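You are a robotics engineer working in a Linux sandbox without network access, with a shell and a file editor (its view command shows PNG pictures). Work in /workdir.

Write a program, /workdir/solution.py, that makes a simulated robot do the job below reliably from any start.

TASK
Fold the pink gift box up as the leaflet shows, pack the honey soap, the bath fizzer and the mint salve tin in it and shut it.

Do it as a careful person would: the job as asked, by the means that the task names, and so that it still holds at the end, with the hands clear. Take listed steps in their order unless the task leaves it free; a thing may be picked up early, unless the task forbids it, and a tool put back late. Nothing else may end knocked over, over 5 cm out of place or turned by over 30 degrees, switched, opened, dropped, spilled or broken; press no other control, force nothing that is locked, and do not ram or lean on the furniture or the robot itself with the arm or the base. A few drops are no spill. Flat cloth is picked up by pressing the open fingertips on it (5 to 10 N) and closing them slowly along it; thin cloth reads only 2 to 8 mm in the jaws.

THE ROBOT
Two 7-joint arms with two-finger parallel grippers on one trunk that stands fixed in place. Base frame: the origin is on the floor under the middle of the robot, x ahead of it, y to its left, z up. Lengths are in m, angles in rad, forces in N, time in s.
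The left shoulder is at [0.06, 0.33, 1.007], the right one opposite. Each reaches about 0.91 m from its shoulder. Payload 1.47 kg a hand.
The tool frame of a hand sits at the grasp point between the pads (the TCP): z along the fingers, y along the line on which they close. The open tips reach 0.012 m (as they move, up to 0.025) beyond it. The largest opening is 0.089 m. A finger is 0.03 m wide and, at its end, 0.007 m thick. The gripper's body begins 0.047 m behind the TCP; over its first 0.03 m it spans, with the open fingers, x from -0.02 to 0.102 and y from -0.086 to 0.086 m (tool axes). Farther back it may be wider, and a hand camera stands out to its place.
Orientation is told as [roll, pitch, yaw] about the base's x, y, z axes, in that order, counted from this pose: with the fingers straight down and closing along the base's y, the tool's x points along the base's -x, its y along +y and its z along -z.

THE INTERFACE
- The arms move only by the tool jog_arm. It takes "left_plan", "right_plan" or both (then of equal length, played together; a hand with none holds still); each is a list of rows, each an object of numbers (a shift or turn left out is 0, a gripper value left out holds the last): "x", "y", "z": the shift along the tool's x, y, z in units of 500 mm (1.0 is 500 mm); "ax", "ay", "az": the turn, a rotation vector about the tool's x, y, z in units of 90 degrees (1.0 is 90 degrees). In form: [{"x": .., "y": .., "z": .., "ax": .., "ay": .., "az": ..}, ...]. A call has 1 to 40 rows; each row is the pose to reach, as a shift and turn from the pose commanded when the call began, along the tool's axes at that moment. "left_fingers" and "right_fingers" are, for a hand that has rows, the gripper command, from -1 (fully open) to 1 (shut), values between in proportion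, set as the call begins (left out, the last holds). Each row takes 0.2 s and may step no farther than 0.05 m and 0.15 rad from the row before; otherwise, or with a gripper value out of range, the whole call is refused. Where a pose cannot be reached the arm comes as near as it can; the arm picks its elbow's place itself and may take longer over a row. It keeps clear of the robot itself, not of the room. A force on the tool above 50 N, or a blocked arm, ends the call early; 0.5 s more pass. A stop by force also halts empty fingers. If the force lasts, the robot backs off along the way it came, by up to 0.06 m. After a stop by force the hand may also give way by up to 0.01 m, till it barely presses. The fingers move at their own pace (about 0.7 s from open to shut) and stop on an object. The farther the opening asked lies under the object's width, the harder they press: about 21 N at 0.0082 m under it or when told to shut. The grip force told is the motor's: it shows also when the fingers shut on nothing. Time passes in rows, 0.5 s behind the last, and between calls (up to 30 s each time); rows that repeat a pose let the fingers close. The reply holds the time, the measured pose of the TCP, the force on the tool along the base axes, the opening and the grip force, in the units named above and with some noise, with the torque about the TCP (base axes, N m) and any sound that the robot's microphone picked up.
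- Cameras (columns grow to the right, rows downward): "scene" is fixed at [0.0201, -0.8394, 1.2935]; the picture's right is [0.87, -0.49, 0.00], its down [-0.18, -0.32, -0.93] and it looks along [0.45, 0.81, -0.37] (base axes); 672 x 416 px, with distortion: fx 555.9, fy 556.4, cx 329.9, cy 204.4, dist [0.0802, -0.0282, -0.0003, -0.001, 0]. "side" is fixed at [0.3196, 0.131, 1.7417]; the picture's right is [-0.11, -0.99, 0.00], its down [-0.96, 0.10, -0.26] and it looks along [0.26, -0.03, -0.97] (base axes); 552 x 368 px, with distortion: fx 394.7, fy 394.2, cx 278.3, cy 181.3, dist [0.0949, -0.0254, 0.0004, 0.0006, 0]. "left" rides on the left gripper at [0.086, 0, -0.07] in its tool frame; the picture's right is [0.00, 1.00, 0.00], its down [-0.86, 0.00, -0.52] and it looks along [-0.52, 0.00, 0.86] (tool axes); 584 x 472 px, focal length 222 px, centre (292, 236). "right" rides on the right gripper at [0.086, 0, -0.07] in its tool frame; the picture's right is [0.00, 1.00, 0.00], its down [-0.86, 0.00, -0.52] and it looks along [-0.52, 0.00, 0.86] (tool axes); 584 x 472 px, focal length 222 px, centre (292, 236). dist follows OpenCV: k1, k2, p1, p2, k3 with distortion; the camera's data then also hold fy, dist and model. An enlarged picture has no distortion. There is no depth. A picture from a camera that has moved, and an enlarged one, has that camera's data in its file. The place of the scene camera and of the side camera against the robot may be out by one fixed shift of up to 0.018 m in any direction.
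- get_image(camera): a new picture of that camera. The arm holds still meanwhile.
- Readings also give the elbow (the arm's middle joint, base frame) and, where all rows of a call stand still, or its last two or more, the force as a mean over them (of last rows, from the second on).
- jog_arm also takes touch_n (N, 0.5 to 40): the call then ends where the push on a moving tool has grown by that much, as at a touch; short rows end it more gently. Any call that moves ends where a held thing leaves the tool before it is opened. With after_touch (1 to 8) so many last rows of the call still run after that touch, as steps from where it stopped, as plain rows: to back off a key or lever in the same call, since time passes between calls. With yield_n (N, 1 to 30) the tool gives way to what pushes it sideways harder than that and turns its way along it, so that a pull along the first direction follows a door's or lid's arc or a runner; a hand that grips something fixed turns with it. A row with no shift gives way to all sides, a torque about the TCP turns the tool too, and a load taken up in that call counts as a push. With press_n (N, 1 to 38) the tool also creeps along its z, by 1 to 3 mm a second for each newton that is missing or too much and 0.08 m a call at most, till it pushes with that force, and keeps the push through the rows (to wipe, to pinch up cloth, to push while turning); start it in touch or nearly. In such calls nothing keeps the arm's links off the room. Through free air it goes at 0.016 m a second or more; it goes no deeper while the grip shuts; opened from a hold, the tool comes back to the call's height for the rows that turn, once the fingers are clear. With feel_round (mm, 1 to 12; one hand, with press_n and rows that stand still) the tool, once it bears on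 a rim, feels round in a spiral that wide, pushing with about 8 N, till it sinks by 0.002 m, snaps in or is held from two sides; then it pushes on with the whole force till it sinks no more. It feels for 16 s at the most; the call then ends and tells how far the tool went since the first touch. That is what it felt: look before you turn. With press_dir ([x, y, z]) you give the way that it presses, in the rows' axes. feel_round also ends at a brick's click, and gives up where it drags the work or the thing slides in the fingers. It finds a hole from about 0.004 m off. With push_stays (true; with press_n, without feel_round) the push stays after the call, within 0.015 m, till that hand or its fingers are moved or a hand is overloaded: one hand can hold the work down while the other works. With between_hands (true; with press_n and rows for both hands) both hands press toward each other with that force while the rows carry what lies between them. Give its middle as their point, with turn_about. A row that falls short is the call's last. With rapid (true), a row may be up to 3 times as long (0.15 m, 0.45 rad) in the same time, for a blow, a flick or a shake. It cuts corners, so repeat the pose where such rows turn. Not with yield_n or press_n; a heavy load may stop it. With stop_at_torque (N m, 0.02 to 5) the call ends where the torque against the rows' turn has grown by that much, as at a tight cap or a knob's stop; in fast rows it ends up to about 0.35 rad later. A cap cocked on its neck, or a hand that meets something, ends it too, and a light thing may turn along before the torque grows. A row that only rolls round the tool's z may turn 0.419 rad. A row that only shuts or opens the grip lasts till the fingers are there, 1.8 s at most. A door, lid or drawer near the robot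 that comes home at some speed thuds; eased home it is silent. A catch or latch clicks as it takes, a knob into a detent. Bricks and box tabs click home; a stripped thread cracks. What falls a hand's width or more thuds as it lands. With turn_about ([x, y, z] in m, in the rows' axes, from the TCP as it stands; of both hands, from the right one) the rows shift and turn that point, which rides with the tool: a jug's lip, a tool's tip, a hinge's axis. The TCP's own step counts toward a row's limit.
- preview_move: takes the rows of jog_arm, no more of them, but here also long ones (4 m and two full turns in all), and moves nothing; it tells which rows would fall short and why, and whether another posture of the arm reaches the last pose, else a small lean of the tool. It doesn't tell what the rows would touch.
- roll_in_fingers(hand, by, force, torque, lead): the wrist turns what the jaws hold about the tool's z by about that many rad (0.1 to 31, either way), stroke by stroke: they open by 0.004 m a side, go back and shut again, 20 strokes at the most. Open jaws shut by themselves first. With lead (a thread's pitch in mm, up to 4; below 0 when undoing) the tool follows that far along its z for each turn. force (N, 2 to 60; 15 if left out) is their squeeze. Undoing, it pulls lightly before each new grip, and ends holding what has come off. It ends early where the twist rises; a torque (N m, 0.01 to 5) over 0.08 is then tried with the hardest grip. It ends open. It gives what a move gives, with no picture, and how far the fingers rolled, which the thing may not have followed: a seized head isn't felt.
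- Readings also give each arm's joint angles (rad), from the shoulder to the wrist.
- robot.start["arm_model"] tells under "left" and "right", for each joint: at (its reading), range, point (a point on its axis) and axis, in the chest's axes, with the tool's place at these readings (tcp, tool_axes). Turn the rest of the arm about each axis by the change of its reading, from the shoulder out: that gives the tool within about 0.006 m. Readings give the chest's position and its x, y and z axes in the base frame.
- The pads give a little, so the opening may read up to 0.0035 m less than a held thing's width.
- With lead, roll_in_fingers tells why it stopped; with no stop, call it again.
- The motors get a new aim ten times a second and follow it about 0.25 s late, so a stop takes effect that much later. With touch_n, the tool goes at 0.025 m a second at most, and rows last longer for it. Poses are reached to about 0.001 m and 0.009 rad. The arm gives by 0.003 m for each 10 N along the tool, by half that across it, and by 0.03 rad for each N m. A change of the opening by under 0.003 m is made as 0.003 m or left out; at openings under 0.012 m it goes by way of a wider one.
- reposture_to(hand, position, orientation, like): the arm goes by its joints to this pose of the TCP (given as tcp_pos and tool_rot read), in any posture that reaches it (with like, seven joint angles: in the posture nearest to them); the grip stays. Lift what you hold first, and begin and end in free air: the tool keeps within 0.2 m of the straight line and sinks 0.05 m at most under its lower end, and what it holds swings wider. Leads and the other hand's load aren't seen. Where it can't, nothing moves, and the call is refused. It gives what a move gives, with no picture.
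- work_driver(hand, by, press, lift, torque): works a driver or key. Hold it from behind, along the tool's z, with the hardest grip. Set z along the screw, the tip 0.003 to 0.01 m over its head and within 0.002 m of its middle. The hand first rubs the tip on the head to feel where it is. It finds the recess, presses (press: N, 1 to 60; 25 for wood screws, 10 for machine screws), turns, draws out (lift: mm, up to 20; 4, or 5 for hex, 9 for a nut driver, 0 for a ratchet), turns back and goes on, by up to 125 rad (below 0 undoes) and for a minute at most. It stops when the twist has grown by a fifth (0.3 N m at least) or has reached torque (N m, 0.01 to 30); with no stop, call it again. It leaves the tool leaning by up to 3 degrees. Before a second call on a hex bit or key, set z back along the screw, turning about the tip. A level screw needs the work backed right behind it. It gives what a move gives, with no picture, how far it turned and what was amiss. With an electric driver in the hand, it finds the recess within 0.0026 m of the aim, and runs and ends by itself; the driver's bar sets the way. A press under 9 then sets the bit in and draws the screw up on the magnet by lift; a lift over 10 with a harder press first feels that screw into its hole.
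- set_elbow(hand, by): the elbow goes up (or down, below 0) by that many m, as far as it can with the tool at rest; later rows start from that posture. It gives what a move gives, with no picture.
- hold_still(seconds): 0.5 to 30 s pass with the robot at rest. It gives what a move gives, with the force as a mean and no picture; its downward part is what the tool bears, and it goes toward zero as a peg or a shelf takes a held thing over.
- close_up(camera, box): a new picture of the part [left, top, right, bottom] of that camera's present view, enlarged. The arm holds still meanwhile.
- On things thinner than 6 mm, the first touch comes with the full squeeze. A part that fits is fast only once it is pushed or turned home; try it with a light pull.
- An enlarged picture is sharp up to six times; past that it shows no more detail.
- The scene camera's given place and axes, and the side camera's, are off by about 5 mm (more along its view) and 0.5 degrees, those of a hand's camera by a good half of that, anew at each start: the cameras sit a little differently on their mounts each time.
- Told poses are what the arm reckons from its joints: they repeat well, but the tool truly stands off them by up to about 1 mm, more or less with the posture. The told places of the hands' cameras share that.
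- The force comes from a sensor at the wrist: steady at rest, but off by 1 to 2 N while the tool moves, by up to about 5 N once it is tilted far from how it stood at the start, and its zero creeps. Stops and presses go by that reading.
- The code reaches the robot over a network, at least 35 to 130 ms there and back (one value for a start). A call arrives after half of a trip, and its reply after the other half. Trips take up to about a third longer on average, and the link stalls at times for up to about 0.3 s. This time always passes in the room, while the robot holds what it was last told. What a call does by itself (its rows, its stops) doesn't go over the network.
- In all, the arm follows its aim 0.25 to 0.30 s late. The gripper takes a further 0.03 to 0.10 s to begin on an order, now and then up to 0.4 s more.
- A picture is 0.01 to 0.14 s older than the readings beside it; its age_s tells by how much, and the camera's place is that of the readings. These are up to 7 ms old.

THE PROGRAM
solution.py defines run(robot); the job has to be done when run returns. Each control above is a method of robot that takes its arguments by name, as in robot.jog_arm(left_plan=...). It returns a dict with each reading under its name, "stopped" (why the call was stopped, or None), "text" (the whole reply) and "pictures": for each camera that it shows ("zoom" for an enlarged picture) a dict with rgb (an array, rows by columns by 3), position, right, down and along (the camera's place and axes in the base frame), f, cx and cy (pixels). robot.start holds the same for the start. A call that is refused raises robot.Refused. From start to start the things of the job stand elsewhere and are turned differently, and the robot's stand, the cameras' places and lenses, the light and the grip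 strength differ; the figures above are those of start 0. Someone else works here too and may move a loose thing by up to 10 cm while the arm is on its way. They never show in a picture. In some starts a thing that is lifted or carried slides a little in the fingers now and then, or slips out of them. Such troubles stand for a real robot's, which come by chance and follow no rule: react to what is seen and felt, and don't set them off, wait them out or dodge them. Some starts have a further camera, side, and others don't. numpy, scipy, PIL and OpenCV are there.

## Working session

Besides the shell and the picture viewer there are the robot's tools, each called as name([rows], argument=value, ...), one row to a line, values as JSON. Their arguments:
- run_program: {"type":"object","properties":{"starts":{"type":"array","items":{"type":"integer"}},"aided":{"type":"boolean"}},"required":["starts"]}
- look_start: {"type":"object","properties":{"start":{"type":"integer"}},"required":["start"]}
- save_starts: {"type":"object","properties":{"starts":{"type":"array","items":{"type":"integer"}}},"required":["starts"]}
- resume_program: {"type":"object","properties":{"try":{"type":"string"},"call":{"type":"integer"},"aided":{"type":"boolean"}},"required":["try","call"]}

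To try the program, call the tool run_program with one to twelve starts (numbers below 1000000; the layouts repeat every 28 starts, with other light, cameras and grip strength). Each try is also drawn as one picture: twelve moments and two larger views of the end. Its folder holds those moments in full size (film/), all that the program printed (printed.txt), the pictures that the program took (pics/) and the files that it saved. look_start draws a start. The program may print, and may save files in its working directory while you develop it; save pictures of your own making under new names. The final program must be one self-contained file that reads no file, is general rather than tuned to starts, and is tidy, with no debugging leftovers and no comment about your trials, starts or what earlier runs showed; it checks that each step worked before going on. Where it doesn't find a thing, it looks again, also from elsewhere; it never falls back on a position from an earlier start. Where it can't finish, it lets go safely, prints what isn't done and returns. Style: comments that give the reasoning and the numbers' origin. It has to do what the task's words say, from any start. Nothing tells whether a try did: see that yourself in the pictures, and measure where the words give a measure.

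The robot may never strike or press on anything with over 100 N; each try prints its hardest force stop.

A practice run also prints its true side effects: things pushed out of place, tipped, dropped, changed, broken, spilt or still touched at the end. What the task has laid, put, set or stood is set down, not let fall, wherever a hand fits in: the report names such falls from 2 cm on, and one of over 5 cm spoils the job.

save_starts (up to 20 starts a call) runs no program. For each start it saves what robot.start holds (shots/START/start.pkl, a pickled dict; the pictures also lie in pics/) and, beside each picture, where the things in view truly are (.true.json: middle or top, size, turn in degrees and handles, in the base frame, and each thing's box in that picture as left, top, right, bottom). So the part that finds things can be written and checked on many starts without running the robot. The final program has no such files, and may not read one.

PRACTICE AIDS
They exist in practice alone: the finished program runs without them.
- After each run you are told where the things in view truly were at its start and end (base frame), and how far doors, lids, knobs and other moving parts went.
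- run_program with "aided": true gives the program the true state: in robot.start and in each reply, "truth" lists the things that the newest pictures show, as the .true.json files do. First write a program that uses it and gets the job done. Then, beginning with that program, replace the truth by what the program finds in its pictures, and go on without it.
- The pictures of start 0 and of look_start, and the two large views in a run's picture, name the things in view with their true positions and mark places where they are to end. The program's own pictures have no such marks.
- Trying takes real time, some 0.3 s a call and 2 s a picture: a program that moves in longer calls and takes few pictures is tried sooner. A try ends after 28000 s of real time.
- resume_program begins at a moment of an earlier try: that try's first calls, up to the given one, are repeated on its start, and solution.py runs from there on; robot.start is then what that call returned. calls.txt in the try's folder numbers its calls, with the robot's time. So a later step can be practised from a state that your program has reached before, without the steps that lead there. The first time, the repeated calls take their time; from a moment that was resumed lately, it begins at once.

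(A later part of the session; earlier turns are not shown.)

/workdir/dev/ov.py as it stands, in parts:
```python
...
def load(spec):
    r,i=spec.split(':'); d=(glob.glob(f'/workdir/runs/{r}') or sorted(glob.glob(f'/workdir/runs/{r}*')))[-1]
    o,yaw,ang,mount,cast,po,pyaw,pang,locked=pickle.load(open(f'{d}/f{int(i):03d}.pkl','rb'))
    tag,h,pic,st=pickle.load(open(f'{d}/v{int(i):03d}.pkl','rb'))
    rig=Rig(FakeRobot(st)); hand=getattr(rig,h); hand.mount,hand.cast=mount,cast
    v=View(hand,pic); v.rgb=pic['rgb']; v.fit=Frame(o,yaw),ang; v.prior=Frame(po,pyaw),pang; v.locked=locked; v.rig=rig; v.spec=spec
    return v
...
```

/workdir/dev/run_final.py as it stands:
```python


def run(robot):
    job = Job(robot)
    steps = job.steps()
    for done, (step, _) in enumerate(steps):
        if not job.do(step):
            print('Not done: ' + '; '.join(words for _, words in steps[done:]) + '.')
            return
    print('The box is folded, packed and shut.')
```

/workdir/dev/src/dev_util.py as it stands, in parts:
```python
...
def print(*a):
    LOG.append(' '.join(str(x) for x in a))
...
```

```bash
cd /workdir && sed -n 905,1290p solution.py
```

```text
        for shape in shapes:
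            fill_hull(mask, (shape[:, :2] - self.CORNER) / self.CELL)
        return mask > 0

    def distances(self, mask):
        return self.CELL * cv2.distanceTransform(np.uint8(~mask), cv2.DIST_L2, 5)

    def read(self, layer, points):
        """A layer's values under points; OpenCV takes them only in lots of under 32768."""
        points = np.asarray(points)[..., :2].reshape(-1, 1, 2)
        return np.concatenate([sample(layer, (part - self.CORNER) / self.CELL)[:, 0]
                               for part in np.array_split(points, len(points) // 30000 + 1)])


# ---------------------------------------------------------------------------------------------------------------------
# Knowing where things are
# ---------------------------------------------------------------------------------------------------------------------

class Bench:
    """What is known of the box, the goods and the table, and the looks that keep it up to date.

    box is the box's frame and angles are those of its creases. locked holds the creases that are done with, and
    unsure those being worked on, which may be far from their last known angle if the work is broken off.
    """

    def __init__(self, robot):
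        self.rig = Rig(robot)
        self.left, self.right = self.rig.hands
        self.goods, self.table = the_goods(), None
        # This is only the middle of the search: ahead of the robot, at the height of a usual table.
        self.box, self.angles = Frame((600, 150, 740), 0), {}
        self.locked, self.unsure = set(), ()
        self.least_share = LIKELY

    @property
    def level(self):
        return self.box.origin[2]

    @property
    def station(self):
        """Where both arms reach round the box, with its front wall toward the right hand and its lid to the left."""
        return Frame((515, 100, self.level), 0)

    @property
    def twist_place(self):
        """Twisting the near side lays the hand over, away from the robot. 50 mm farther left, that is within reach."""
        return Frame((515, 150, self.level), 0)

    @property
    def last_place(self):
        """At the station the box may overhang the table. It is packed and left where all of its base is borne."""
        return Frame((max(515, self.table.edge + 90), 100, self.level), 0)

    def box_is_at(self, place, degrees=5):
        return np.linalg.norm(self.box.origin - place.origin) < 20 and abs(self.box.yaw - place.yaw) < degrees

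    def withdraw(self, *hands):
        """Hands wait high up on their own side, out of the other's way and out of its camera's view."""
        for hand in hands:
            home = vec(430, 40 + 390 * hand.side, self.level + 260), upright(0)
            if np.linalg.norm(hand.aim[0] - home[0]) > 1:
                hand.travel(home, height=self.level + 200)

    def work_on(self, *creases):
        self.unsure = creases
        self.angles = {name: 0 for crease in creases for name in likely_shapes(crease)[0]} | self.angles

    def fit(self, view, box):
        """Fit the box to a view. Creases that are being worked on may be 8 degrees off; the others only creep by 2.

        Their other likely shapes are fitted too. A panel seen edge-on against pink shows nothing either way, so
        such a shape wins only if it explains more of the picture, not by just missing less.
        """
        shapes = [shape for crease in self.unsure for shape in likely_shapes(crease)]
        unsure = {name for shape in shapes for name in shape}
        loose = {name: 8 if name in unsure else 2 for name in self.angles if name not in self.locked}
        best = Fit([view], box, self.angles, loose)
        for shape in shapes:
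            fit = Fit([view], box, self.angles | {name: best.angles[name] for name in unsure} | shape, loose)
            if fit.score > best.score + 6 and fit.matched > best.matched + 3:
                best = fit
        return best

    def adopt(self, fit):
        """The yaw is counted from -100, so a box that lies the wrong way round is turned the way the wrists allow."""
        self.box, self.angles = Frame(fit.box.origin, (fit.box.yaw + 100) % 360 - 100), fit.angles

    def locate(self, hand):
        """Look at the box from where the hand stands. A shift by over 20 mm is more than a Fit can be trusted with."""
        view = hand.look()
        fit = self.fit(view, self.box)
        check(fit.share > self.least_share and np.linalg.norm(fit.box.origin - self.box.origin) < 20,
              'the box is not where it was')
        self.adopt(fit)
        return view

    def over_box(self, hand, heading=0, height=180):
        """Bring a camera over the box, or, where that lies well beyond the station, as near to it as is easy."""
        point = self.box.origin + height * Z
        inward = hand.chain.points[0] - point
        point += inward * (1, 1, 0) * min(self.station.origin[0] + 60 - point[0], 0) / inward[0]
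        hand.travel(hand.drawn_in((point, upright(heading))), height=self.level + 180)

    def find_box(self):
        """Look for the box from above, and from two other sides if need be; note where the goods are as well.

        The search covers the 100 mm by which someone may move it, and what a slip may add to that.
        """
        self.withdraw(self.right)
        for heading, spread in ((0, 45), (-85, 180), (85, 180)):
            self.over_box(self.left, heading, 260)
            view = self.left.look()
            fit = self.fit(view, self.box)
            if fit.share < SURE:
                shapes = [{}] + [shape for crease in self.unsure[:1] for shape in likely_shapes(crease)]
                yaws = self.box.yaw + np.arange(-spread, spread + 1, 5)
                found = [Fit([view], search_box([view], self.angles | shape, self.box, yaws, 160), self.angles | shape)
                         for shape in shapes]
                fit = max(fit, self.fit(view, max(found, key=lambda f: f.score).box), key=lambda f: f.score)
            if fit.share > LIKELY:
                self.adopt(fit)
                for good in self.goods:
                    good.frame = good.find([view], self.level) or good.frame
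                return
        raise Trouble('the box is not to be seen')

    def hunt(self, good):
        """Look for a missing good from five places, which between them show all that the right hand can reach."""
        self.withdraw(self.left)
        for x, y, heading in ((520, -150, 0), (520, 60, 0), (620, -250, 90), (620, -100, -85), (480, -350, 180)):
            self.right.travel((vec(x, y, self.level + 300), upright(heading)), height=self.level + 250)
            frame = good.find([self.right.look()], self.level)
            if frame:
                return frame
        raise Trouble(f'the {good.name} is not to be seen')

    def look_round(self):
        """Both cameras look left and right from high up; then from farther out and nearer in, till the blank shows.

        Its outline has some 400 samples; half as many, from all views together, leave no doubt about it.
        """
        views = []
        for ahead in (520, 590, 440):
            for heading in (85, -90):
                for hand in self.rig.hands:
                    hand.travel((vec(ahead, 65 + 235 * hand.side, 1100), upright(hand.side * heading)))
                views += [hand.look() for hand in self.rig.hands]
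            fit = Fit(views, search_box(views, {}, self.box, range(0, 360, 5), 400), {}, height=30)
            if fit.matched > 200:
                self.adopt(Fit(views, fit.box, {}, mounts=self.rig.hands, height=30))
                return views
        raise Trouble('the flat box is not to be seen')

    def on_base(self):
        """The open fingertips on the middle of the flat base."""
        return placed(self.box.point((0, 0, 2 * MID)), upright(0), (0, 0, tip_reach(OPEN)))

    def feel_table(self):
        """Pictures can't tell the table's height from a camera's offset along its view; a touch on the blank can."""
        hand = self.left
        self.find_box()
        hand.follow(raised(self.on_base(), 120), raised(self.on_base(), 30), opening=OPEN)
        check(hand.touch(-55 * Z), 'the table is not to be felt')
        hand.press(4, rows=4)
        level = hand.where((0, 0, tip_reach(hand.width)))[2] - 2 * MID
        hand.let_up(120)
        return level

    def survey(self):
        """Find the blank, the table's height, the goods and the free part of the table."""
        for hand in self.rig.hands:
            hand.mount = np.zeros(6)
        views = self.look_round()
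        box = self.box
        fit = Fit(views, Frame((*box.origin[:2], self.feel_table()), box.yaw), {}, mounts=self.rig.hands)
        check(fit.share > LIKELY, 'the pictures do not agree with the height of the table')
        self.adopt(fit)
        for good in self.goods:
            good.frame = good.find(views, self.level) or self.hunt(good)
        self.table = Table(views, self.box, self.goods)
        self.find_box()

    def calibrate(self):
        """The flat blank is a target of known size. Three close views of it tell how each camera sits on its hand."""
        for hand in self.rig.hands:
            views = []
            for heading in (-85, 0, 85):
                self.over_box(hand, heading * hand.side)
                views.append(hand.look())
            before = hand.mount
            fit = Fit(views, self.box, {}, mounts=[hand])
            if fit.share < SURE:
                hand.mount = before
                raise Trouble('the box is not where it was')
            self.adopt(fit)
            self.withdraw(hand)


# ---------------------------------------------------------------------------------------------------------------------
# Handling the goods and the card
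# ---------------------------------------------------------------------------------------------------------------------

class Handling(Bench):
    """The moves that the steps have in common.

    carried is the good in the right hand, and to_work a layer of the table's map: the distance from the room that
    the folding needs. Where card is handled, side is the sign of the box's x, and end that of its y.
    """

    def __init__(self, robot):
        super().__init__(robot)
        self.carried = self.to_work = None

    def grasp(self, good, heading, lean, frame=None):
        """Across the good's width, with the tips 7 mm above the table; a leaning hand counts from its lower corner."""
        return placed((frame or good.frame).origin + 7 * Z, upright(heading) @ turn(Y, lean),
                      (-min(lean / 3, 10), 0, tip_reach(good.size[1])))

    def choose_grasp(self, good):
        """The heading, lean and opening to take a good with.

        Best is an upright, fully open hand with 15 mm of room round it and its wrist in mid range (heading 30).
        It leans only to reach far out or to keep clear of something.
        """
        others = [np.vstack([np.linspace(a, b, 8) for a, b in zip(s, np.roll(s, 2, axis=0))])
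                  for s in [g.solid(g.frame)[0] for g in self.goods if g is not good]]
        near = np.vstack([edges(self.box, self.angles)[0], *others])
        near = near[near[:, 2] > self.level + 8]
        options = []
        for heading in range(0, 360, 15) if good.round else good.frame.yaw + vec(0, 180):
            for lean in (0, 15, 30, 45):
                pose = self.grasp(good, heading, lean)
                if not (self.right.in_reach(pose) and self.right.in_reach(backed(pose, 100))):
                    continue
                for opening in (OPEN, good.size[1] + 16):
                    room = min(gap_to_hand(near, pose, opening),
                               self.table.read(self.table.to_obstacle, hand_points(pose, opening, 30)).min() + 15)
                    cost = lean + 5 * max(15 - room, 0) + (OPEN - opening) / 4
                    options.append((cost + abs(self.right.attitude(pose[1])[3] - 30) / 30, heading, lean, opening))
        for _, heading, lean, opening in sorted(options):
            if self.right.can_take(self.grasp(good, heading, lean)):
                return heading, lean, opening
        raise Trouble(f'the {good.name} is out of reach')

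    def pick(self, good):
        """Grip a good, after a last look from 100 mm away. If it has moved meanwhile, the grasp is chosen anew."""
        hand = self.right
        self.withdraw(self.left)
        for _ in range(6):
            heading, lean, opening = self.choose_grasp(good)
            hover = backed(self.grasp(good, heading, lean), 100)
            hand.travel(hover, height=self.level + 130)
            hand.grip(OPEN)
            expected, good.frame = good.frame, good.find([hand.look()], self.level) or self.hunt(good)
            turned = (good.frame.yaw - expected.yaw + 90) % 180 - 90 if not good.round else 0
            hunted = hand.aim[0][2] > hover[0][2] + 5
            if np.linalg.norm(good.frame.origin - expected.origin) > 15 or abs(turned) > 15 or hunted:
                continue
            good.hold = heading + turned, lean
            pose = self.grasp(good, *good.hold)
            hand.follow(backed(pose, 60), opening=opening, rest=1)
            if hand.follow(pose, step=5, touch_n=8, may_stop=True):
                hand.grip(0)
                if abs(hand.width - good.size[1]) < 6:  # the pads give by up to 3.5 mm
                    hand.loaded, self.carried = True, good
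                    return
                hand.grip(opening)
            hand.follow(backed(hand.aim, 100))
        raise Trouble(f'the {good.name} cannot be picked up')

    def set_down(self, frame):
        """Carry the good that is held to a frame, and let go only once it stands there.

        It is carried low: 8 mm over the other goods (20 mm high), and 13 mm over card only where that is in the way.
        """
        hand, good = self.right, self.carried

        def over(point, height):
            return self.grasp(good, frame.yaw, good.hold[1], Frame((*point[:2], height), 0))

        card, way = edges(self.box, self.angles)[0], np.linspace(hand.aim[0], frame.origin, 40)
        near = np.linalg.norm(card[:, :2] - way[:, None, :2], axis=2) < good.radius + 35
        low = self.level + 28
        heights = np.maximum((near * card[:, 2]).max(axis=1) + 13, low)
        free = np.argmax(np.r_[heights > low, True])
        if free:
            hand.follow((vec(*hand.aim[0][:2], over(way[0], low)[0][2]), hand.aim[1]), step=12)
            hand.sweep(over(way[free - 1], low), step=25)
        if free < len(way):
            above = over(frame.origin, heights.max())
            hand.follow((vec(*hand.aim[0][:2], above[0][2]), hand.aim[1]), step=20)
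            hand.sweep(above, step=25)
        pose = over(frame.origin, frame.origin[2])
        hand.follow(raised(pose, 16), step=5, touch_n=6)
        hand.touch(-22 * Z, 2.5)
        check(abs(hand.width - good.size[1]) < 8, f'the {good.name} slipped out of the fingers')
        hand.loaded, self.carried, good.frame = False, None, frame
        hand.grip(good.size[1] + 10)  # no wider, or the fingers would push its neighbours
        hand.follow(backed(hand.aim, 30), backed(hand.aim, 100), step=15)

    def put_aside(self):
        """Set the good that is held on the nearest free spot.

        That has 30 mm of room round it for the fingers, and lies 410 to 670 mm from the shoulder, where an upright
        hand can take the good up again.
        """
        table, good = self.table, self.carried
        room = np.minimum(self.to_work, table.to_rim - 10)
        for other in self.goods:
            if other is not good:
                room = np.minimum(room, table.distances(table.painted(other.solid(other.frame))) - 15)
        reach = np.linalg.norm(table.grid[..., :2] - self.right.chain.points[0][:2], axis=2)
        cost = (np.linalg.norm(table.grid - good.frame.origin, axis=2) + 30 * np.maximum(good.radius + 30 - room, 0)
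                + 30 * np.maximum(abs(reach - 540) - 130, 0))
        spot = table.grid[np.unravel_index(cost.argmin(), cost.shape)]
        self.set_down(Frame((*spot[:2], self.level), 45))

    def clear_way(self, frames, margin):
        """Move goods from where the blank will pass, and from where the right hand will work on the front wall."""
        table = self.table
        frames = frames + between(self.station, self.last_place)
        front = self.station.point([(x, y, 0) for x in (-45, 45) for y in (-225, 0)])
        self.to_work = table.distances(table.painted([front, *[s for f in frames for s in slabs(f, {})]]))
        in_the_way = [good for good in self.goods if table.read(self.to_work, good.solid(good.frame)[0]).min() < margin]
        for good in in_the_way:
            self.pick(good)
            self.put_aside()
        if in_the_way:
            self.find_box()

    def holding(self, end, offset, box=None):
        """An open hand 10 mm above the box, offset toward one end.

        It leans 33 degrees that way, which keeps its body clear of the other hand. On a box that lies askew it is
        turned up to 25 degrees toward the robot's own y, to stay within the arm's reach.
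        """
        box = box or self.box
        askew = (box.yaw + 90) % 180 - 90
        leaning = tool(vec(0, -end * sind(33), -cosd(33)), end * Y)
        rot = turn(Z, np.clip(np.clip(askew, -15, 25) - askew, -25, 25)) @ leaning
        return box.pose((0, end * offset, 13), rot, (0, 0, tip_reach(OPEN)))

    def hold_base(self, hand, end, newtons, offset=40, brace=(0, 0, 0)):
        """Hold the box down. Two tips wide apart keep it from turning as well.

        A leaning hand that presses also pulls sideways, which would use up the card's friction on the table. It is
        shifted (1.8 N for each mm) till only brace is left, a force against the other hand's coming push.
        """
        spot = self.holding(end, offset)
        hand.travel(raised(spot, 130), height=self.level + 150)
        hand.follow(raised(spot, 80), raised(spot, 55), opening=OPEN)
        hand.approach(spot)
        hand.press(newtons)
        for _ in range(4):
            sideways = hand.force * vec(1, 1, 0) + self.box.rot @ brace
            if np.linalg.norm(sideways) < 2.5:
                break
            hand.press(newtons, rows=3, shift=sideways / 1.8)

    def leave_base(self, hand, end):
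        """Out the way that the hand leans, since the other one may be right above it."""
        hand.let_up(15)
        p, rot = hand.aim
        hand.follow(*[(p + self.box.rot @ vec(0, end * y, z), rot) for y, z in ((60, 90), (140, 140))])

    def clamp(self, hand, what):
        """Shut the fingers on card. One layer reads about 3 mm, the double front wall about 10."""
        hand.grip(0)
        check(1.5 < hand.width < 12, f'the fingers missed the {what}')
        hand.loaded = True

    def take(self, hand, grip, opening, what, then=()):
        """Pinch a standing panel. grip is a function, since a last look from 70 mm away corrects its pose."""
        hand.travel(backed(grip(), 70), [grip(), *then], height=self.level + 100)
        hand.grip(opening)
        self.locate(hand)
        hand.follow(backed(grip(), 70), backed(grip(), 40), step=15)
        hand.approach(grip())
        self.clamp(hand, what)

    def crease(self, hand, grip, start, angle, seconds):
        """Twist a pinched panel to an angle, let the crease yield, and ease it back to where it will rest."""
        hand.follow(*[grip(a) for a in np.linspace(start, angle, 24)[1:]])
        self.rig.wait(seconds)
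        check(hand.width > 1.5, 'the card slipped out of the fingers')
        hand.follow(*[grip(a) for a in np.linspace(angle, at_rest(angle), 10)[1:]])
```

```bash
cd /workdir && cat dev/mont.py dev/final.py; python3 - <<'E'
import cv2,numpy as np
n='005_left 006_right 010_left 011_right 015_left 025_right 027_right 030_right 032_right'.split()
im=[cv2.resize(cv2.imread(f'runs/077_start1150/pics/{k}.png'),(467,378)) for k in n]
for i,k in zip(im,n): cv2.putText(i,k,(5,20),0,0.6,(0,0,255),2)
cv2.imwrite('dev/t.png',np.vstack([np.hstack(im[i:i+3]) for i in (0,3,6)]))
E
```

```text
import sys,glob,cv2,numpy as np
# usage: mont.py run [glob] [cols] [width] [from] [to]
run=sorted(glob.glob(f'/workdir/runs/{sys.argv[1]}*'))[-1] if sys.argv[1]!='last' else max(glob.glob('/workdir/runs/*'),key=lambda p:int(p.split('/')[-1].split('_')[0]))
pat=sys.argv[2] if len(sys.argv)>2 else 'pics/*zoom*'
cols=int(sys.argv[3]) if len(sys.argv)>3 else 3; W=int(sys.argv[4]) if len(sys.argv)>4 else 500
f=sorted(x for x in glob.glob(f'{run}/{pat}') if x.endswith('.png'))
if len(sys.argv)>5: f=f[int(sys.argv[5]):int(sys.argv[6]) if len(sys.argv)>6 else None]
ims=[]
H=int(W*0.75)
for x in f:
    im=cv2.imread(x); s=min(W/im.shape[1],H/im.shape[0]); im=cv2.resize(im,None,fx=s,fy=s,interpolation=cv2.INTER_AREA)
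    c=np.zeros((H,W,3),np.uint8); c[:im.shape[0],:im.shape[1]]=im[:H,:W]
    cv2.putText(c,x.split('/')[-1][:-4],(3,15),0,0.5,(255,0,0),1); ims.append(c)
while len(ims)%cols: ims.append(np.zeros_like(ims[0]))
cv2.imwrite('/workdir/dev/t.png',np.vstack([np.hstack(ims[i:i+cols]) for i in range(0,len(ims),cols)])); print(run,len(f))
# builds the final solution.py: sources without the DEV lines, plus the plain run()
import glob,ast,re,builtins,sys
src=''.join(open(f).read() for f in sorted(glob.glob('/workdir/dev/src/[a-z]_*.py')))+open('/workdir/dev/run_final.py').read()
src=''.join(l for l in src.splitlines(True) if not l.rstrip().endswith('# DEV'))
tree=ast.parse(src); L=src.split('\n')
for i,l in enumerate(L,1):
    if len(l)>120 or l!=l.rstrip(): print('LONG/WS',i,len(l),l[:70])
    if re.search(r'\b(trial|tried|tries|run \d|DEV|debug|earlier|layout|truth)',l,re.I): print('WORD',i,l.strip())
loads={n.id for n in ast.walk(tree) if isinstance(n,ast.Name) and isinstance(n.ctx,ast.Load)}
attrs={n.attr for n in ast.walk(tree) if isinstance(n,ast.Attribute) and isinstance(n.ctx,ast.Load)}
stores={n.id for n in ast.walk(tree) if isinstance(n,ast.Name) and isinstance(n.ctx,ast.Store)}
defs={n.name for n in ast.walk(tree) if isinstance(n,(ast.FunctionDef,ast.ClassDef))}
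args={n.arg for n in ast.walk(tree) if isinstance(n,ast.arg)}
imps={(a.asname or a.name) for n in ast.walk(tree) if isinstance(n,(ast.Import,ast.ImportFrom)) for a in n.names}
exc={n.name for n in ast.walk(tree) if isinstance(n,ast.ExceptHandler)}
astores={n.attr for n in ast.walk(tree) if isinstance(n,ast.Attribute) and isinstance(n.ctx,ast.Store)}
print('undefined',loads-stores-defs-args-imps-exc-set(dir(builtins)))
print('unused',(stores|defs|imps|args)-loads-attrs); print('attrs never read',astores-attrs)
print('self attrs never set',{n.attr for n in ast.walk(tree) if isinstance(n,ast.Attribute) and isinstance(n.value,ast.Name) and n.value.id=='self'}-astores-defs-stores)
open(sys.argv[1] if len(sys.argv)>1 else '/workdir/solution.py','w').write(src); print(len(L),'lines')
```

View /workdir/dev/t.png

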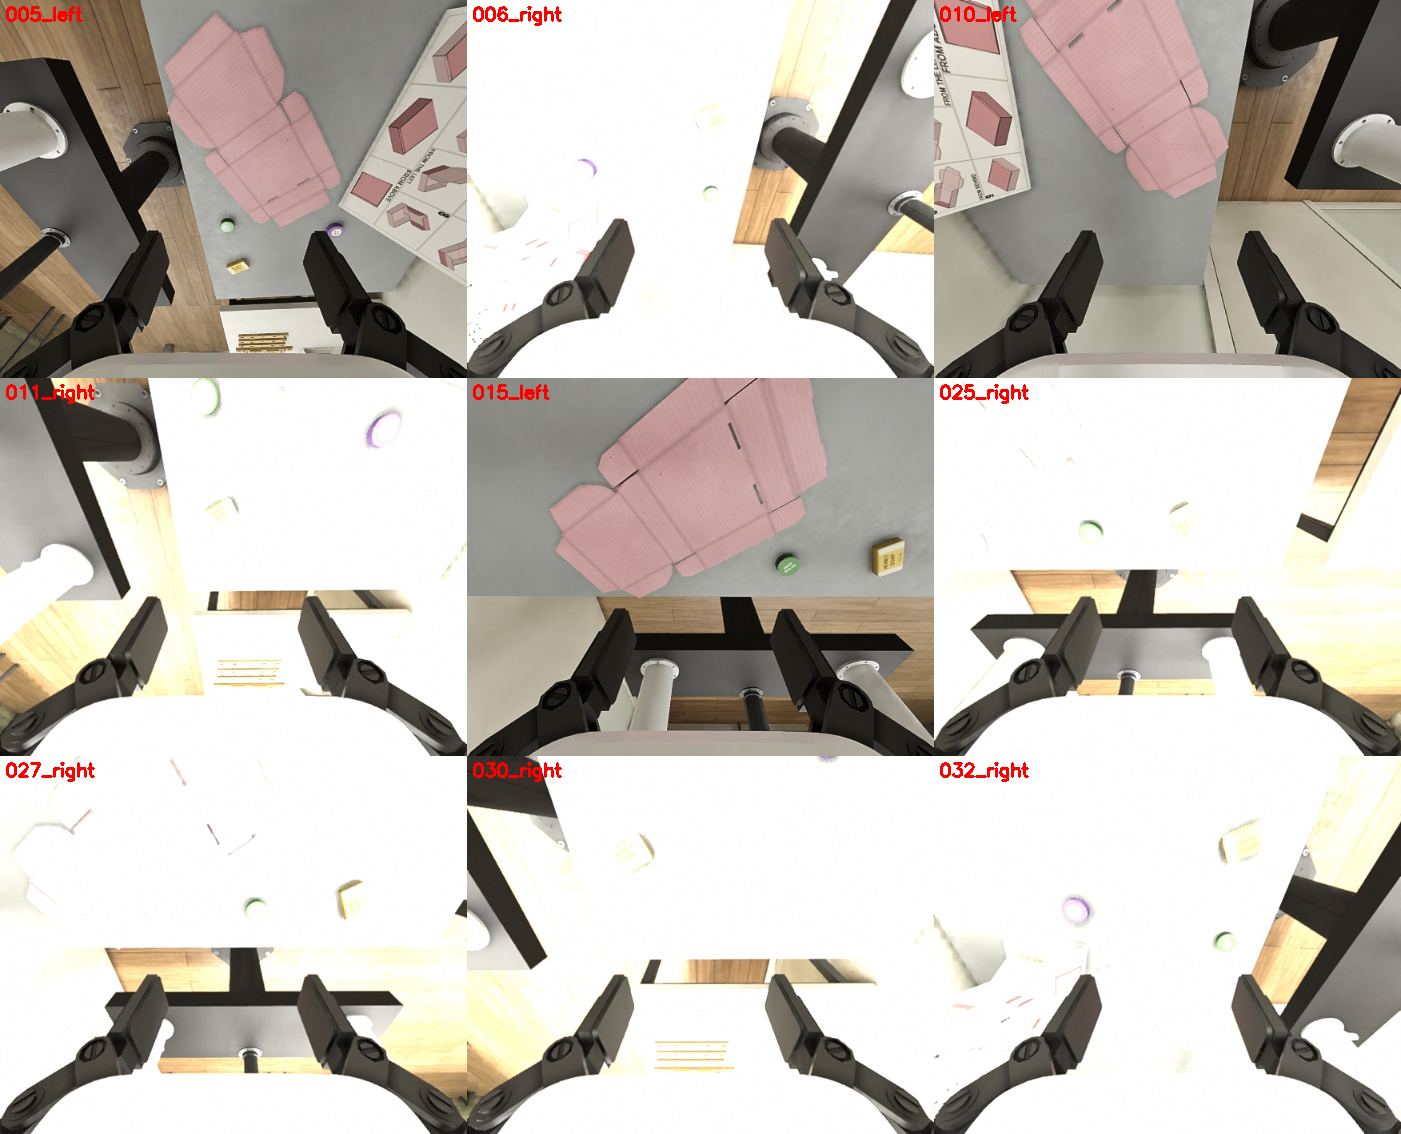

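```bash
cd /workdir && python3 - <<'E'
import cv2,numpy as np,glob,json
fs=sorted(glob.glob('runs/077_start1150/pics/*_right.png'))
for f in fs:
    im=cv2.imread(f); j=json.load(open(f[:-4]+'.json'))
    print(f.split('/')[-1], im.mean().round(1), (im.min(2)>250).mean().round(2), np.round(j['position'],2))
print(json.load(open(fs[0][:-4]+'.json')))
n='000_left 000_right 000_scene 000_side'.split()
im=[cv2.resize(cv2.imread(f'runs/077_start1150/pics/{k}.png'),(584,472)) for k in n]
cv2.imwrite('dev/t.png',np.vstack([np.hstack(im[:2]),np.hstack(im[2:])]))
# all runs: share of burnt pixels per camera
out=[]
for d in sorted(glob.glob('runs/*')):
    r=[]
    for h in('left','right'):
        fs=sorted(glob.glob(f'{d}/pics/*_{h}.png'))
        if len(fs)<3: r=None;break
        ims=[cv2.imread(f) for f in (fs[0],fs[1],fs[2])]
        r+= [int(np.median(i)) for i in ims]+[round(max((i.max(2)>250).mean() for i in ims),2)]
    if r: out.append((d.split('/')[-1],r))
seen=set()
for k,r in out:
    s=k.split('_')[1]
    if s in seen: continue
    seen.add(s); print(k,r)
E
```

```text
000_right.png 225.4 0.65 [ 0.35 -0.16  1.12]
006_right.png 216.9 0.66 [ 0.53 -0.26  1.17]
011_right.png 213.3 0.59 [ 0.52 -0.08  1.17]
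025_right.png 219.8 0.63 [ 0.61 -0.15  1.11]
027_right.png 223.3 0.67 [0.61 0.06 1.11]
030_right.png 223.7 0.71 [ 0.62 -0.17  1.11]
032_right.png 220.9 0.7 [ 0.63 -0.19  1.11]
035_right.png 225.7 0.66 [ 0.39 -0.35  1.11]
041_right.png 216.5 0.66 [ 0.53 -0.26  1.17]
046_right.png 214.7 0.61 [ 0.52 -0.08  1.17]
061_right.png 221.2 0.66 [ 0.61 -0.15  1.11]
063_right.png 225.1 0.71 [0.61 0.06 1.11]
066_right.png 221.2 0.66 [ 0.62 -0.16  1.11]
068_right.png 225.3 0.77 [ 0.63 -0.19  1.11]
071_right.png 225.1 0.65 [ 0.39 -0.35  1.11]
077_right.png 215.3 0.65 [ 0.53 -0.26  1.17]
082_right.png 214.5 0.6 [ 0.52 -0.08  1.17]
100_right.png 212.4 0.61 [ 0.53 -0.26  1.17]
105_right.png 214.9 0.61 [ 0.52 -0.08  1.17]
119_right.png 219.8 0.63 [ 0.61 -0.15  1.11]
121_right.png 221.7 0.62 [0.61 0.06 1.11]
123_right.png 218.4 0.63 [ 0.62 -0.16  1.11]
126_right.png 222.3 0.72 [ 0.63 -0.19  1.11]
128_right.png 225.2 0.65 [ 0.39 -0.35  1.11]
134_right.png 214.5 0.64 [ 0.53 -0.26  1.17]
138_right.png 216.4 0.62 [ 0.52 -0.08  1.17]
156_right.png 214.5 0.64 [ 0.53 -0.26  1.17]
160_right.png 211.8 0.57 [ 0.52 -0.08  1.17]
{'position': [0.3507, -0.1561, 1.1171], 'right': [-0.0003, 1.0, -0.001], 'down': [0.8558, 0.0008, 0.5174], 'along': [0.5174, -0.0007, -0.8558], 'f': 221.7, 'cx': 292.0, 'cy': 236.0, 'age_s': 0.025}
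042_start13 [133, 144, 140, np.float64(0.0), 139, 157, 155, np.float64(0.01)]
042_start22 [149, 145, 137, np.float64(0.0), 168, 148, 158, np.float64(0.0)]
042_start6 [143, 150, 145, np.float64(0.0), 152, 151, 154, np.float64(0.0)]
042_start7 [155, 155, 155, np.float64(0.01), 165, 153, 153, np.float64(0.0)]
043_start8 [173, 163, 169, np.float64(0.04), 160, 160, 155, np.float64(0.01)]
050_start0 [147, 143, 138, np.float64(0.0), 150, 164, 154, np.float64(0.0)]
050_start1 [167, 151, 163, np.float64(0.0), 158, 139, 156, np.float64(0.0)]
050_start12 [149, 134, 138, np.float64(0.0), 120, 125, 106, np.float64(0.0)]
052_start10 [150, 157, 155, np.float64(0.0), 179, 172, 172, np.float64(0.05)]
052_start11 [158, 172, 171, np.float64(0.02), 166, 166, 142, np.float64(0.01)]
052_start2 [156, 126, 147, np.float64(0.0), 141, 136, 134, np.float64(0.0)]
052_start26 [137, 137, 135, np.float64(0.0), 139, 147, 142, np.float64(0.02)]
052_start3 [147, 117, 132, np.float64(0.0), 163, 167, 167, np.float64(0.04)]
052_start4 [138, 131, 151, np.float64(0.0), 150, 148, 151, np.float64(0.0)]
052_start5 [143, 137, 151, np.float64(0.0), 175, 166, 167, np.float64(0.02)]
052_start9 [126, 146, 148, np.float64(0.01), 151, 152, 146, np.float64(0.0)]
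053_start14 [156, 139, 155, np.float64(0.01), 139, 152, 146, np.float64(0.0)]
053_start15 [127, 128, 131, np.float64(0.0), 127, 125, 138, np.float64(0.0)]
053_start16 [150, 138, 134, np.float64(0.0), 173, 174, 165, np.float64(0.01)]
053_start17 [128, 116, 129, np.float64(0.0), 168, 164, 172, np.float64(0.05)]
053_start18 [154, 135, 170, np.float64(0.09), 145, 162, 141, np.float64(0.0)]
053_start19 [145, 122, 130, np.float64(0.0), 134, 149, 139, np.float64(0.0)]
053_start20 [142, 143, 162, np.float64(0.0), 158, 157, 163, np.float64(0.02)]
053_start21 [146, 146, 146, np.float64(0.0), 151, 138, 148, np.float64(0.02)]
053_start23 [145, 141, 139, np.float64(0.0), 162, 157, 160, np.float64(0.02)]
053_start24 [130, 143, 135, np.float64(0.02), 137, 159, 157, np.float64(0.0)]
053_start25 [129, 119, 137, np.float64(0.0), 147, 141, 138, np.float64(0.0)]
054_start27 [157, 138, 156, np.float64(0.0), 136, 157, 142, np.float64(0.0)]
056_start31 [148, 139, 152, np.float64(0.0), 144, 150, 159, np.float64(0.0)]
060_start100 [136, 126, 130, np.float64(0.0), 150, 149, 151, np.float64(0.0)]
060_start113 [125, 128, 148, np.float64(0.0), 158, 147, 146, np.float64(0.0)]
061_start1120 [162, 147, 158, np.float64(0.02), 143, 142, 157, np.float64(0.04)]
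061_start1122 [141, 142, 143, np.float64(0.0), 111, 109, 104, np.float64(0.0)]
061_start1123 [158, 150, 161, np.float64(0.0), 167, 161, 161, np.float64(0.01)]
061_start1124 [168, 169, 165, np.float64(0.03), 170, 152, 154, np.float64(0.01)]
061_start1125 [146, 145, 147, np.float64(0.01), 154, 145, 136, np.float64(0.0)]
061_start1126 [138, 147, 140, np.float64(0.0), 122, 125, 114, np.float64(0.0)]
061_start1127 [145, 151, 173, np.float64(0.01), 156, 164, 154, np.float64(0.0)]
061_start1128 [163, 165, 163, np.float64(0.04), 169, 166, 171, np.float64(0.04)]
061_start1129 [155, 151, 154, np.float64(0.0), 150, 156, 160, np.float64(0.0)]
061_start1130 [137, 120, 140, np.float64(0.0), 165, 168, 168, np.float64(0.04)]
061_start1131 [131, 137, 138, np.float64(0.0), 147, 138, 159, np.float64(0.05)]
061_start1132 [148, 163, 167, np.float64(0.02), 147, 151, 148, np.float64(0.0)]
076_start1133 [121, 111, 120, np.float64(0.0), 141, 147, 148, np.float64(0.01)]
076_start1134 [165, 167, 177, np.float64(0.1), 150, 167, 140, np.float64(0.01)]
076_start1135 [152, 125, 135, np.float64(0.0), 128, 136, 132, np.float64(0.0)]
076_start1136 [155, 151, 147, np.float64(0.0), 166, 187, 167, np.float64(0.02)]
076_start1137 [139, 141, 135, np.float64(0.0), 182, 156, 163, np.float64(0.07)]
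076_start1138 [124, 127, 123, np.float64(0.0), 126, 149, 146, np.float64(0.0)]
076_start1139 [148, 146, 142, np.float64(0.01), 153, 155, 157, np.float64(0.02)]
076_start1140 [154, 143, 159, np.float64(0.07), 150, 141, 139, np.float64(0.0)]
076_start1141 [143, 138, 148, np.float64(0.0), 152, 164, 156, np.float64(0.01)]
076_start1142 [154, 143, 140, np.float64(0.0), 129, 139, 130, np.float64(0.0)]
076_start1143 [165, 152, 158, np.float64(0.05), 174, 189, 174, np.float64(0.13)]
076_start1144 [129, 126, 122, np.float64(0.0), 153, 148, 133, np.float64(0.0)]
077_start1145 [160, 145, 149, np.float64(0.01), 132, 142, 146, np.float64(0.0)]
077_start1146 [149, 156, 153, np.float64(0.0), 174, 172, 156, np.float64(0.0)]
077_start1147 [159, 143, 158, np.float64(0.01), 148, 144, 151, np.float64(0.0)]
077_start1148 [145, 128, 143, np.float64(0.0), 146, 143, 147, np.float64(0.05)]
077_start1149 [150, 127, 136, np.float64(0.0), 151, 146, 140, np.float64(0.0)]
077_start1150 [144, 136, 152, np.float64(0.0), 254, 254, 254, np.float64(0.79)]
077_start1151 [139, 145, 138, np.float64(0.09), 138, 139, 128, np.float64(0.0)]
077_start1152 [147, 140, 139, np.float64(0.01), 152, 144, 146, np.float64(0.0)]
077_start1153 [123, 131, 140, np.float64(0.0), 143, 157, 148, np.float64(0.02)]
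077_start1154 [147, 141, 141, np.float64(0.0), 152, 176, 147, np.float64(0.01)]
077_start1155 [159, 164, 172, np.float64(0.0), 170, 165, 182, np.float64(0.04)]
077_start1156 [171, 159, 164, np.float64(0.01), 168, 180, 162, np.float64(0.05)]
```

View /workdir/dev/t.png

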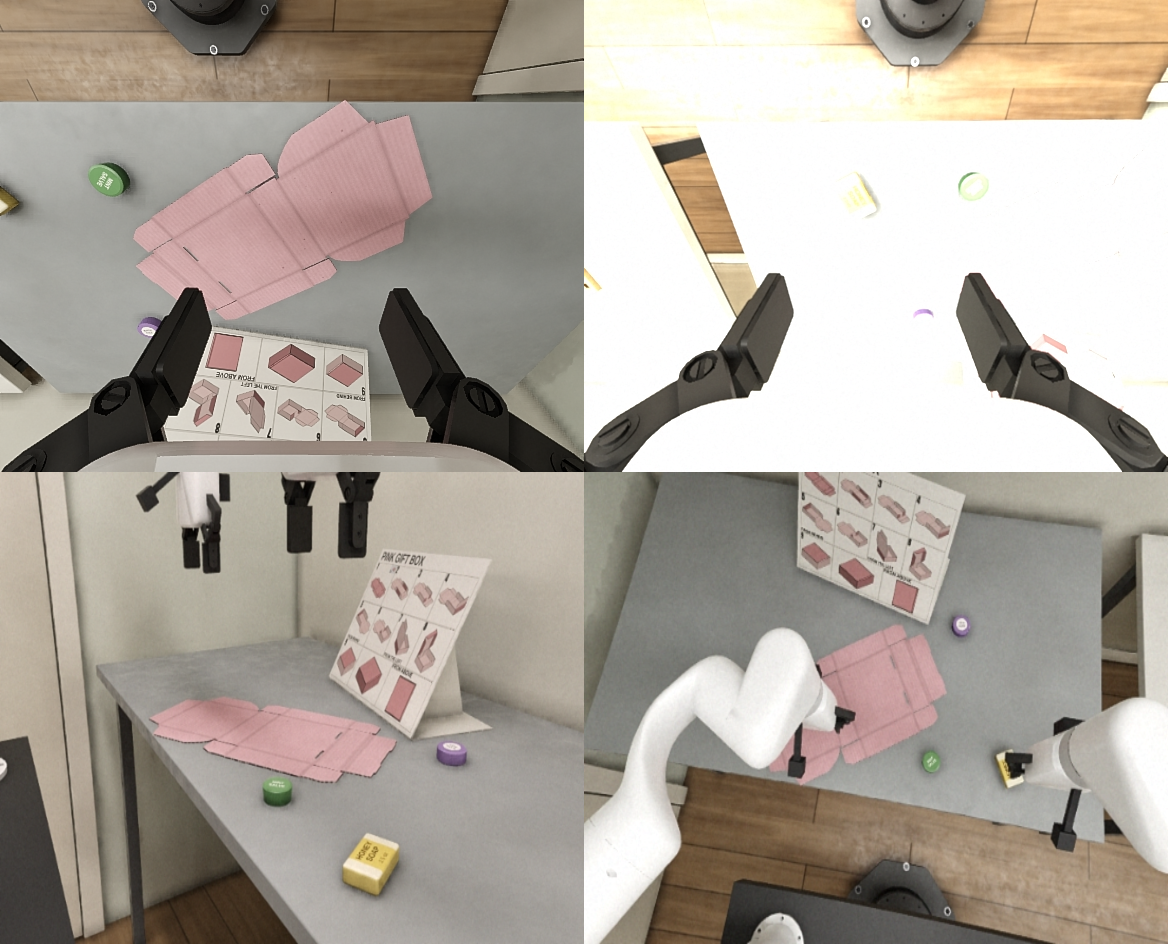

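```bash
cd /workdir && df -h . | tail -1 && ls shots | wc -l && ls shots | sort -n | tr '\n' ' ' && cat > dev/expo.py <<'E'
import cv2,numpy as np,glob,sys,os
rows=[]
for d in sorted(glob.glob('/workdir/shots/*'),key=lambda p:int(p.split('/')[-1])):
    r={}
    for h in('left','right','scene','side'):
        f=glob.glob(f'{d}/pics/*_{h}.png')
        if f:
            i=cv2.imread(f[0]); r[h]=(int(np.median(i)),round(float((i.max(2)>250).mean()),2))
    rows.append((d.split('/')[-1],r))
print(len(rows),'starts')
for k,r in rows:
    if any(v[1]>0.15 or v[0]<90 or v[0]>200 for v in r.values()): print(k,r)
E
python3 dev/expo.py
```

```text
/dev/vda        252G  5.9G   76G   8% /
28
0 1 2 3 4 5 6 7 8 9 10 11 12 13 14 15 16 17 18 19 20 21 22 23 24 25 26 27 28 starts
0 {'left': (147, 0.0), 'right': (150, 0.0), 'scene': (207, 0.24), 'side': (167, 0.08)}
22 {'left': (149, 0.0), 'right': (168, 0.0), 'scene': (171, 0.0), 'side': (185, 0.21)}
```

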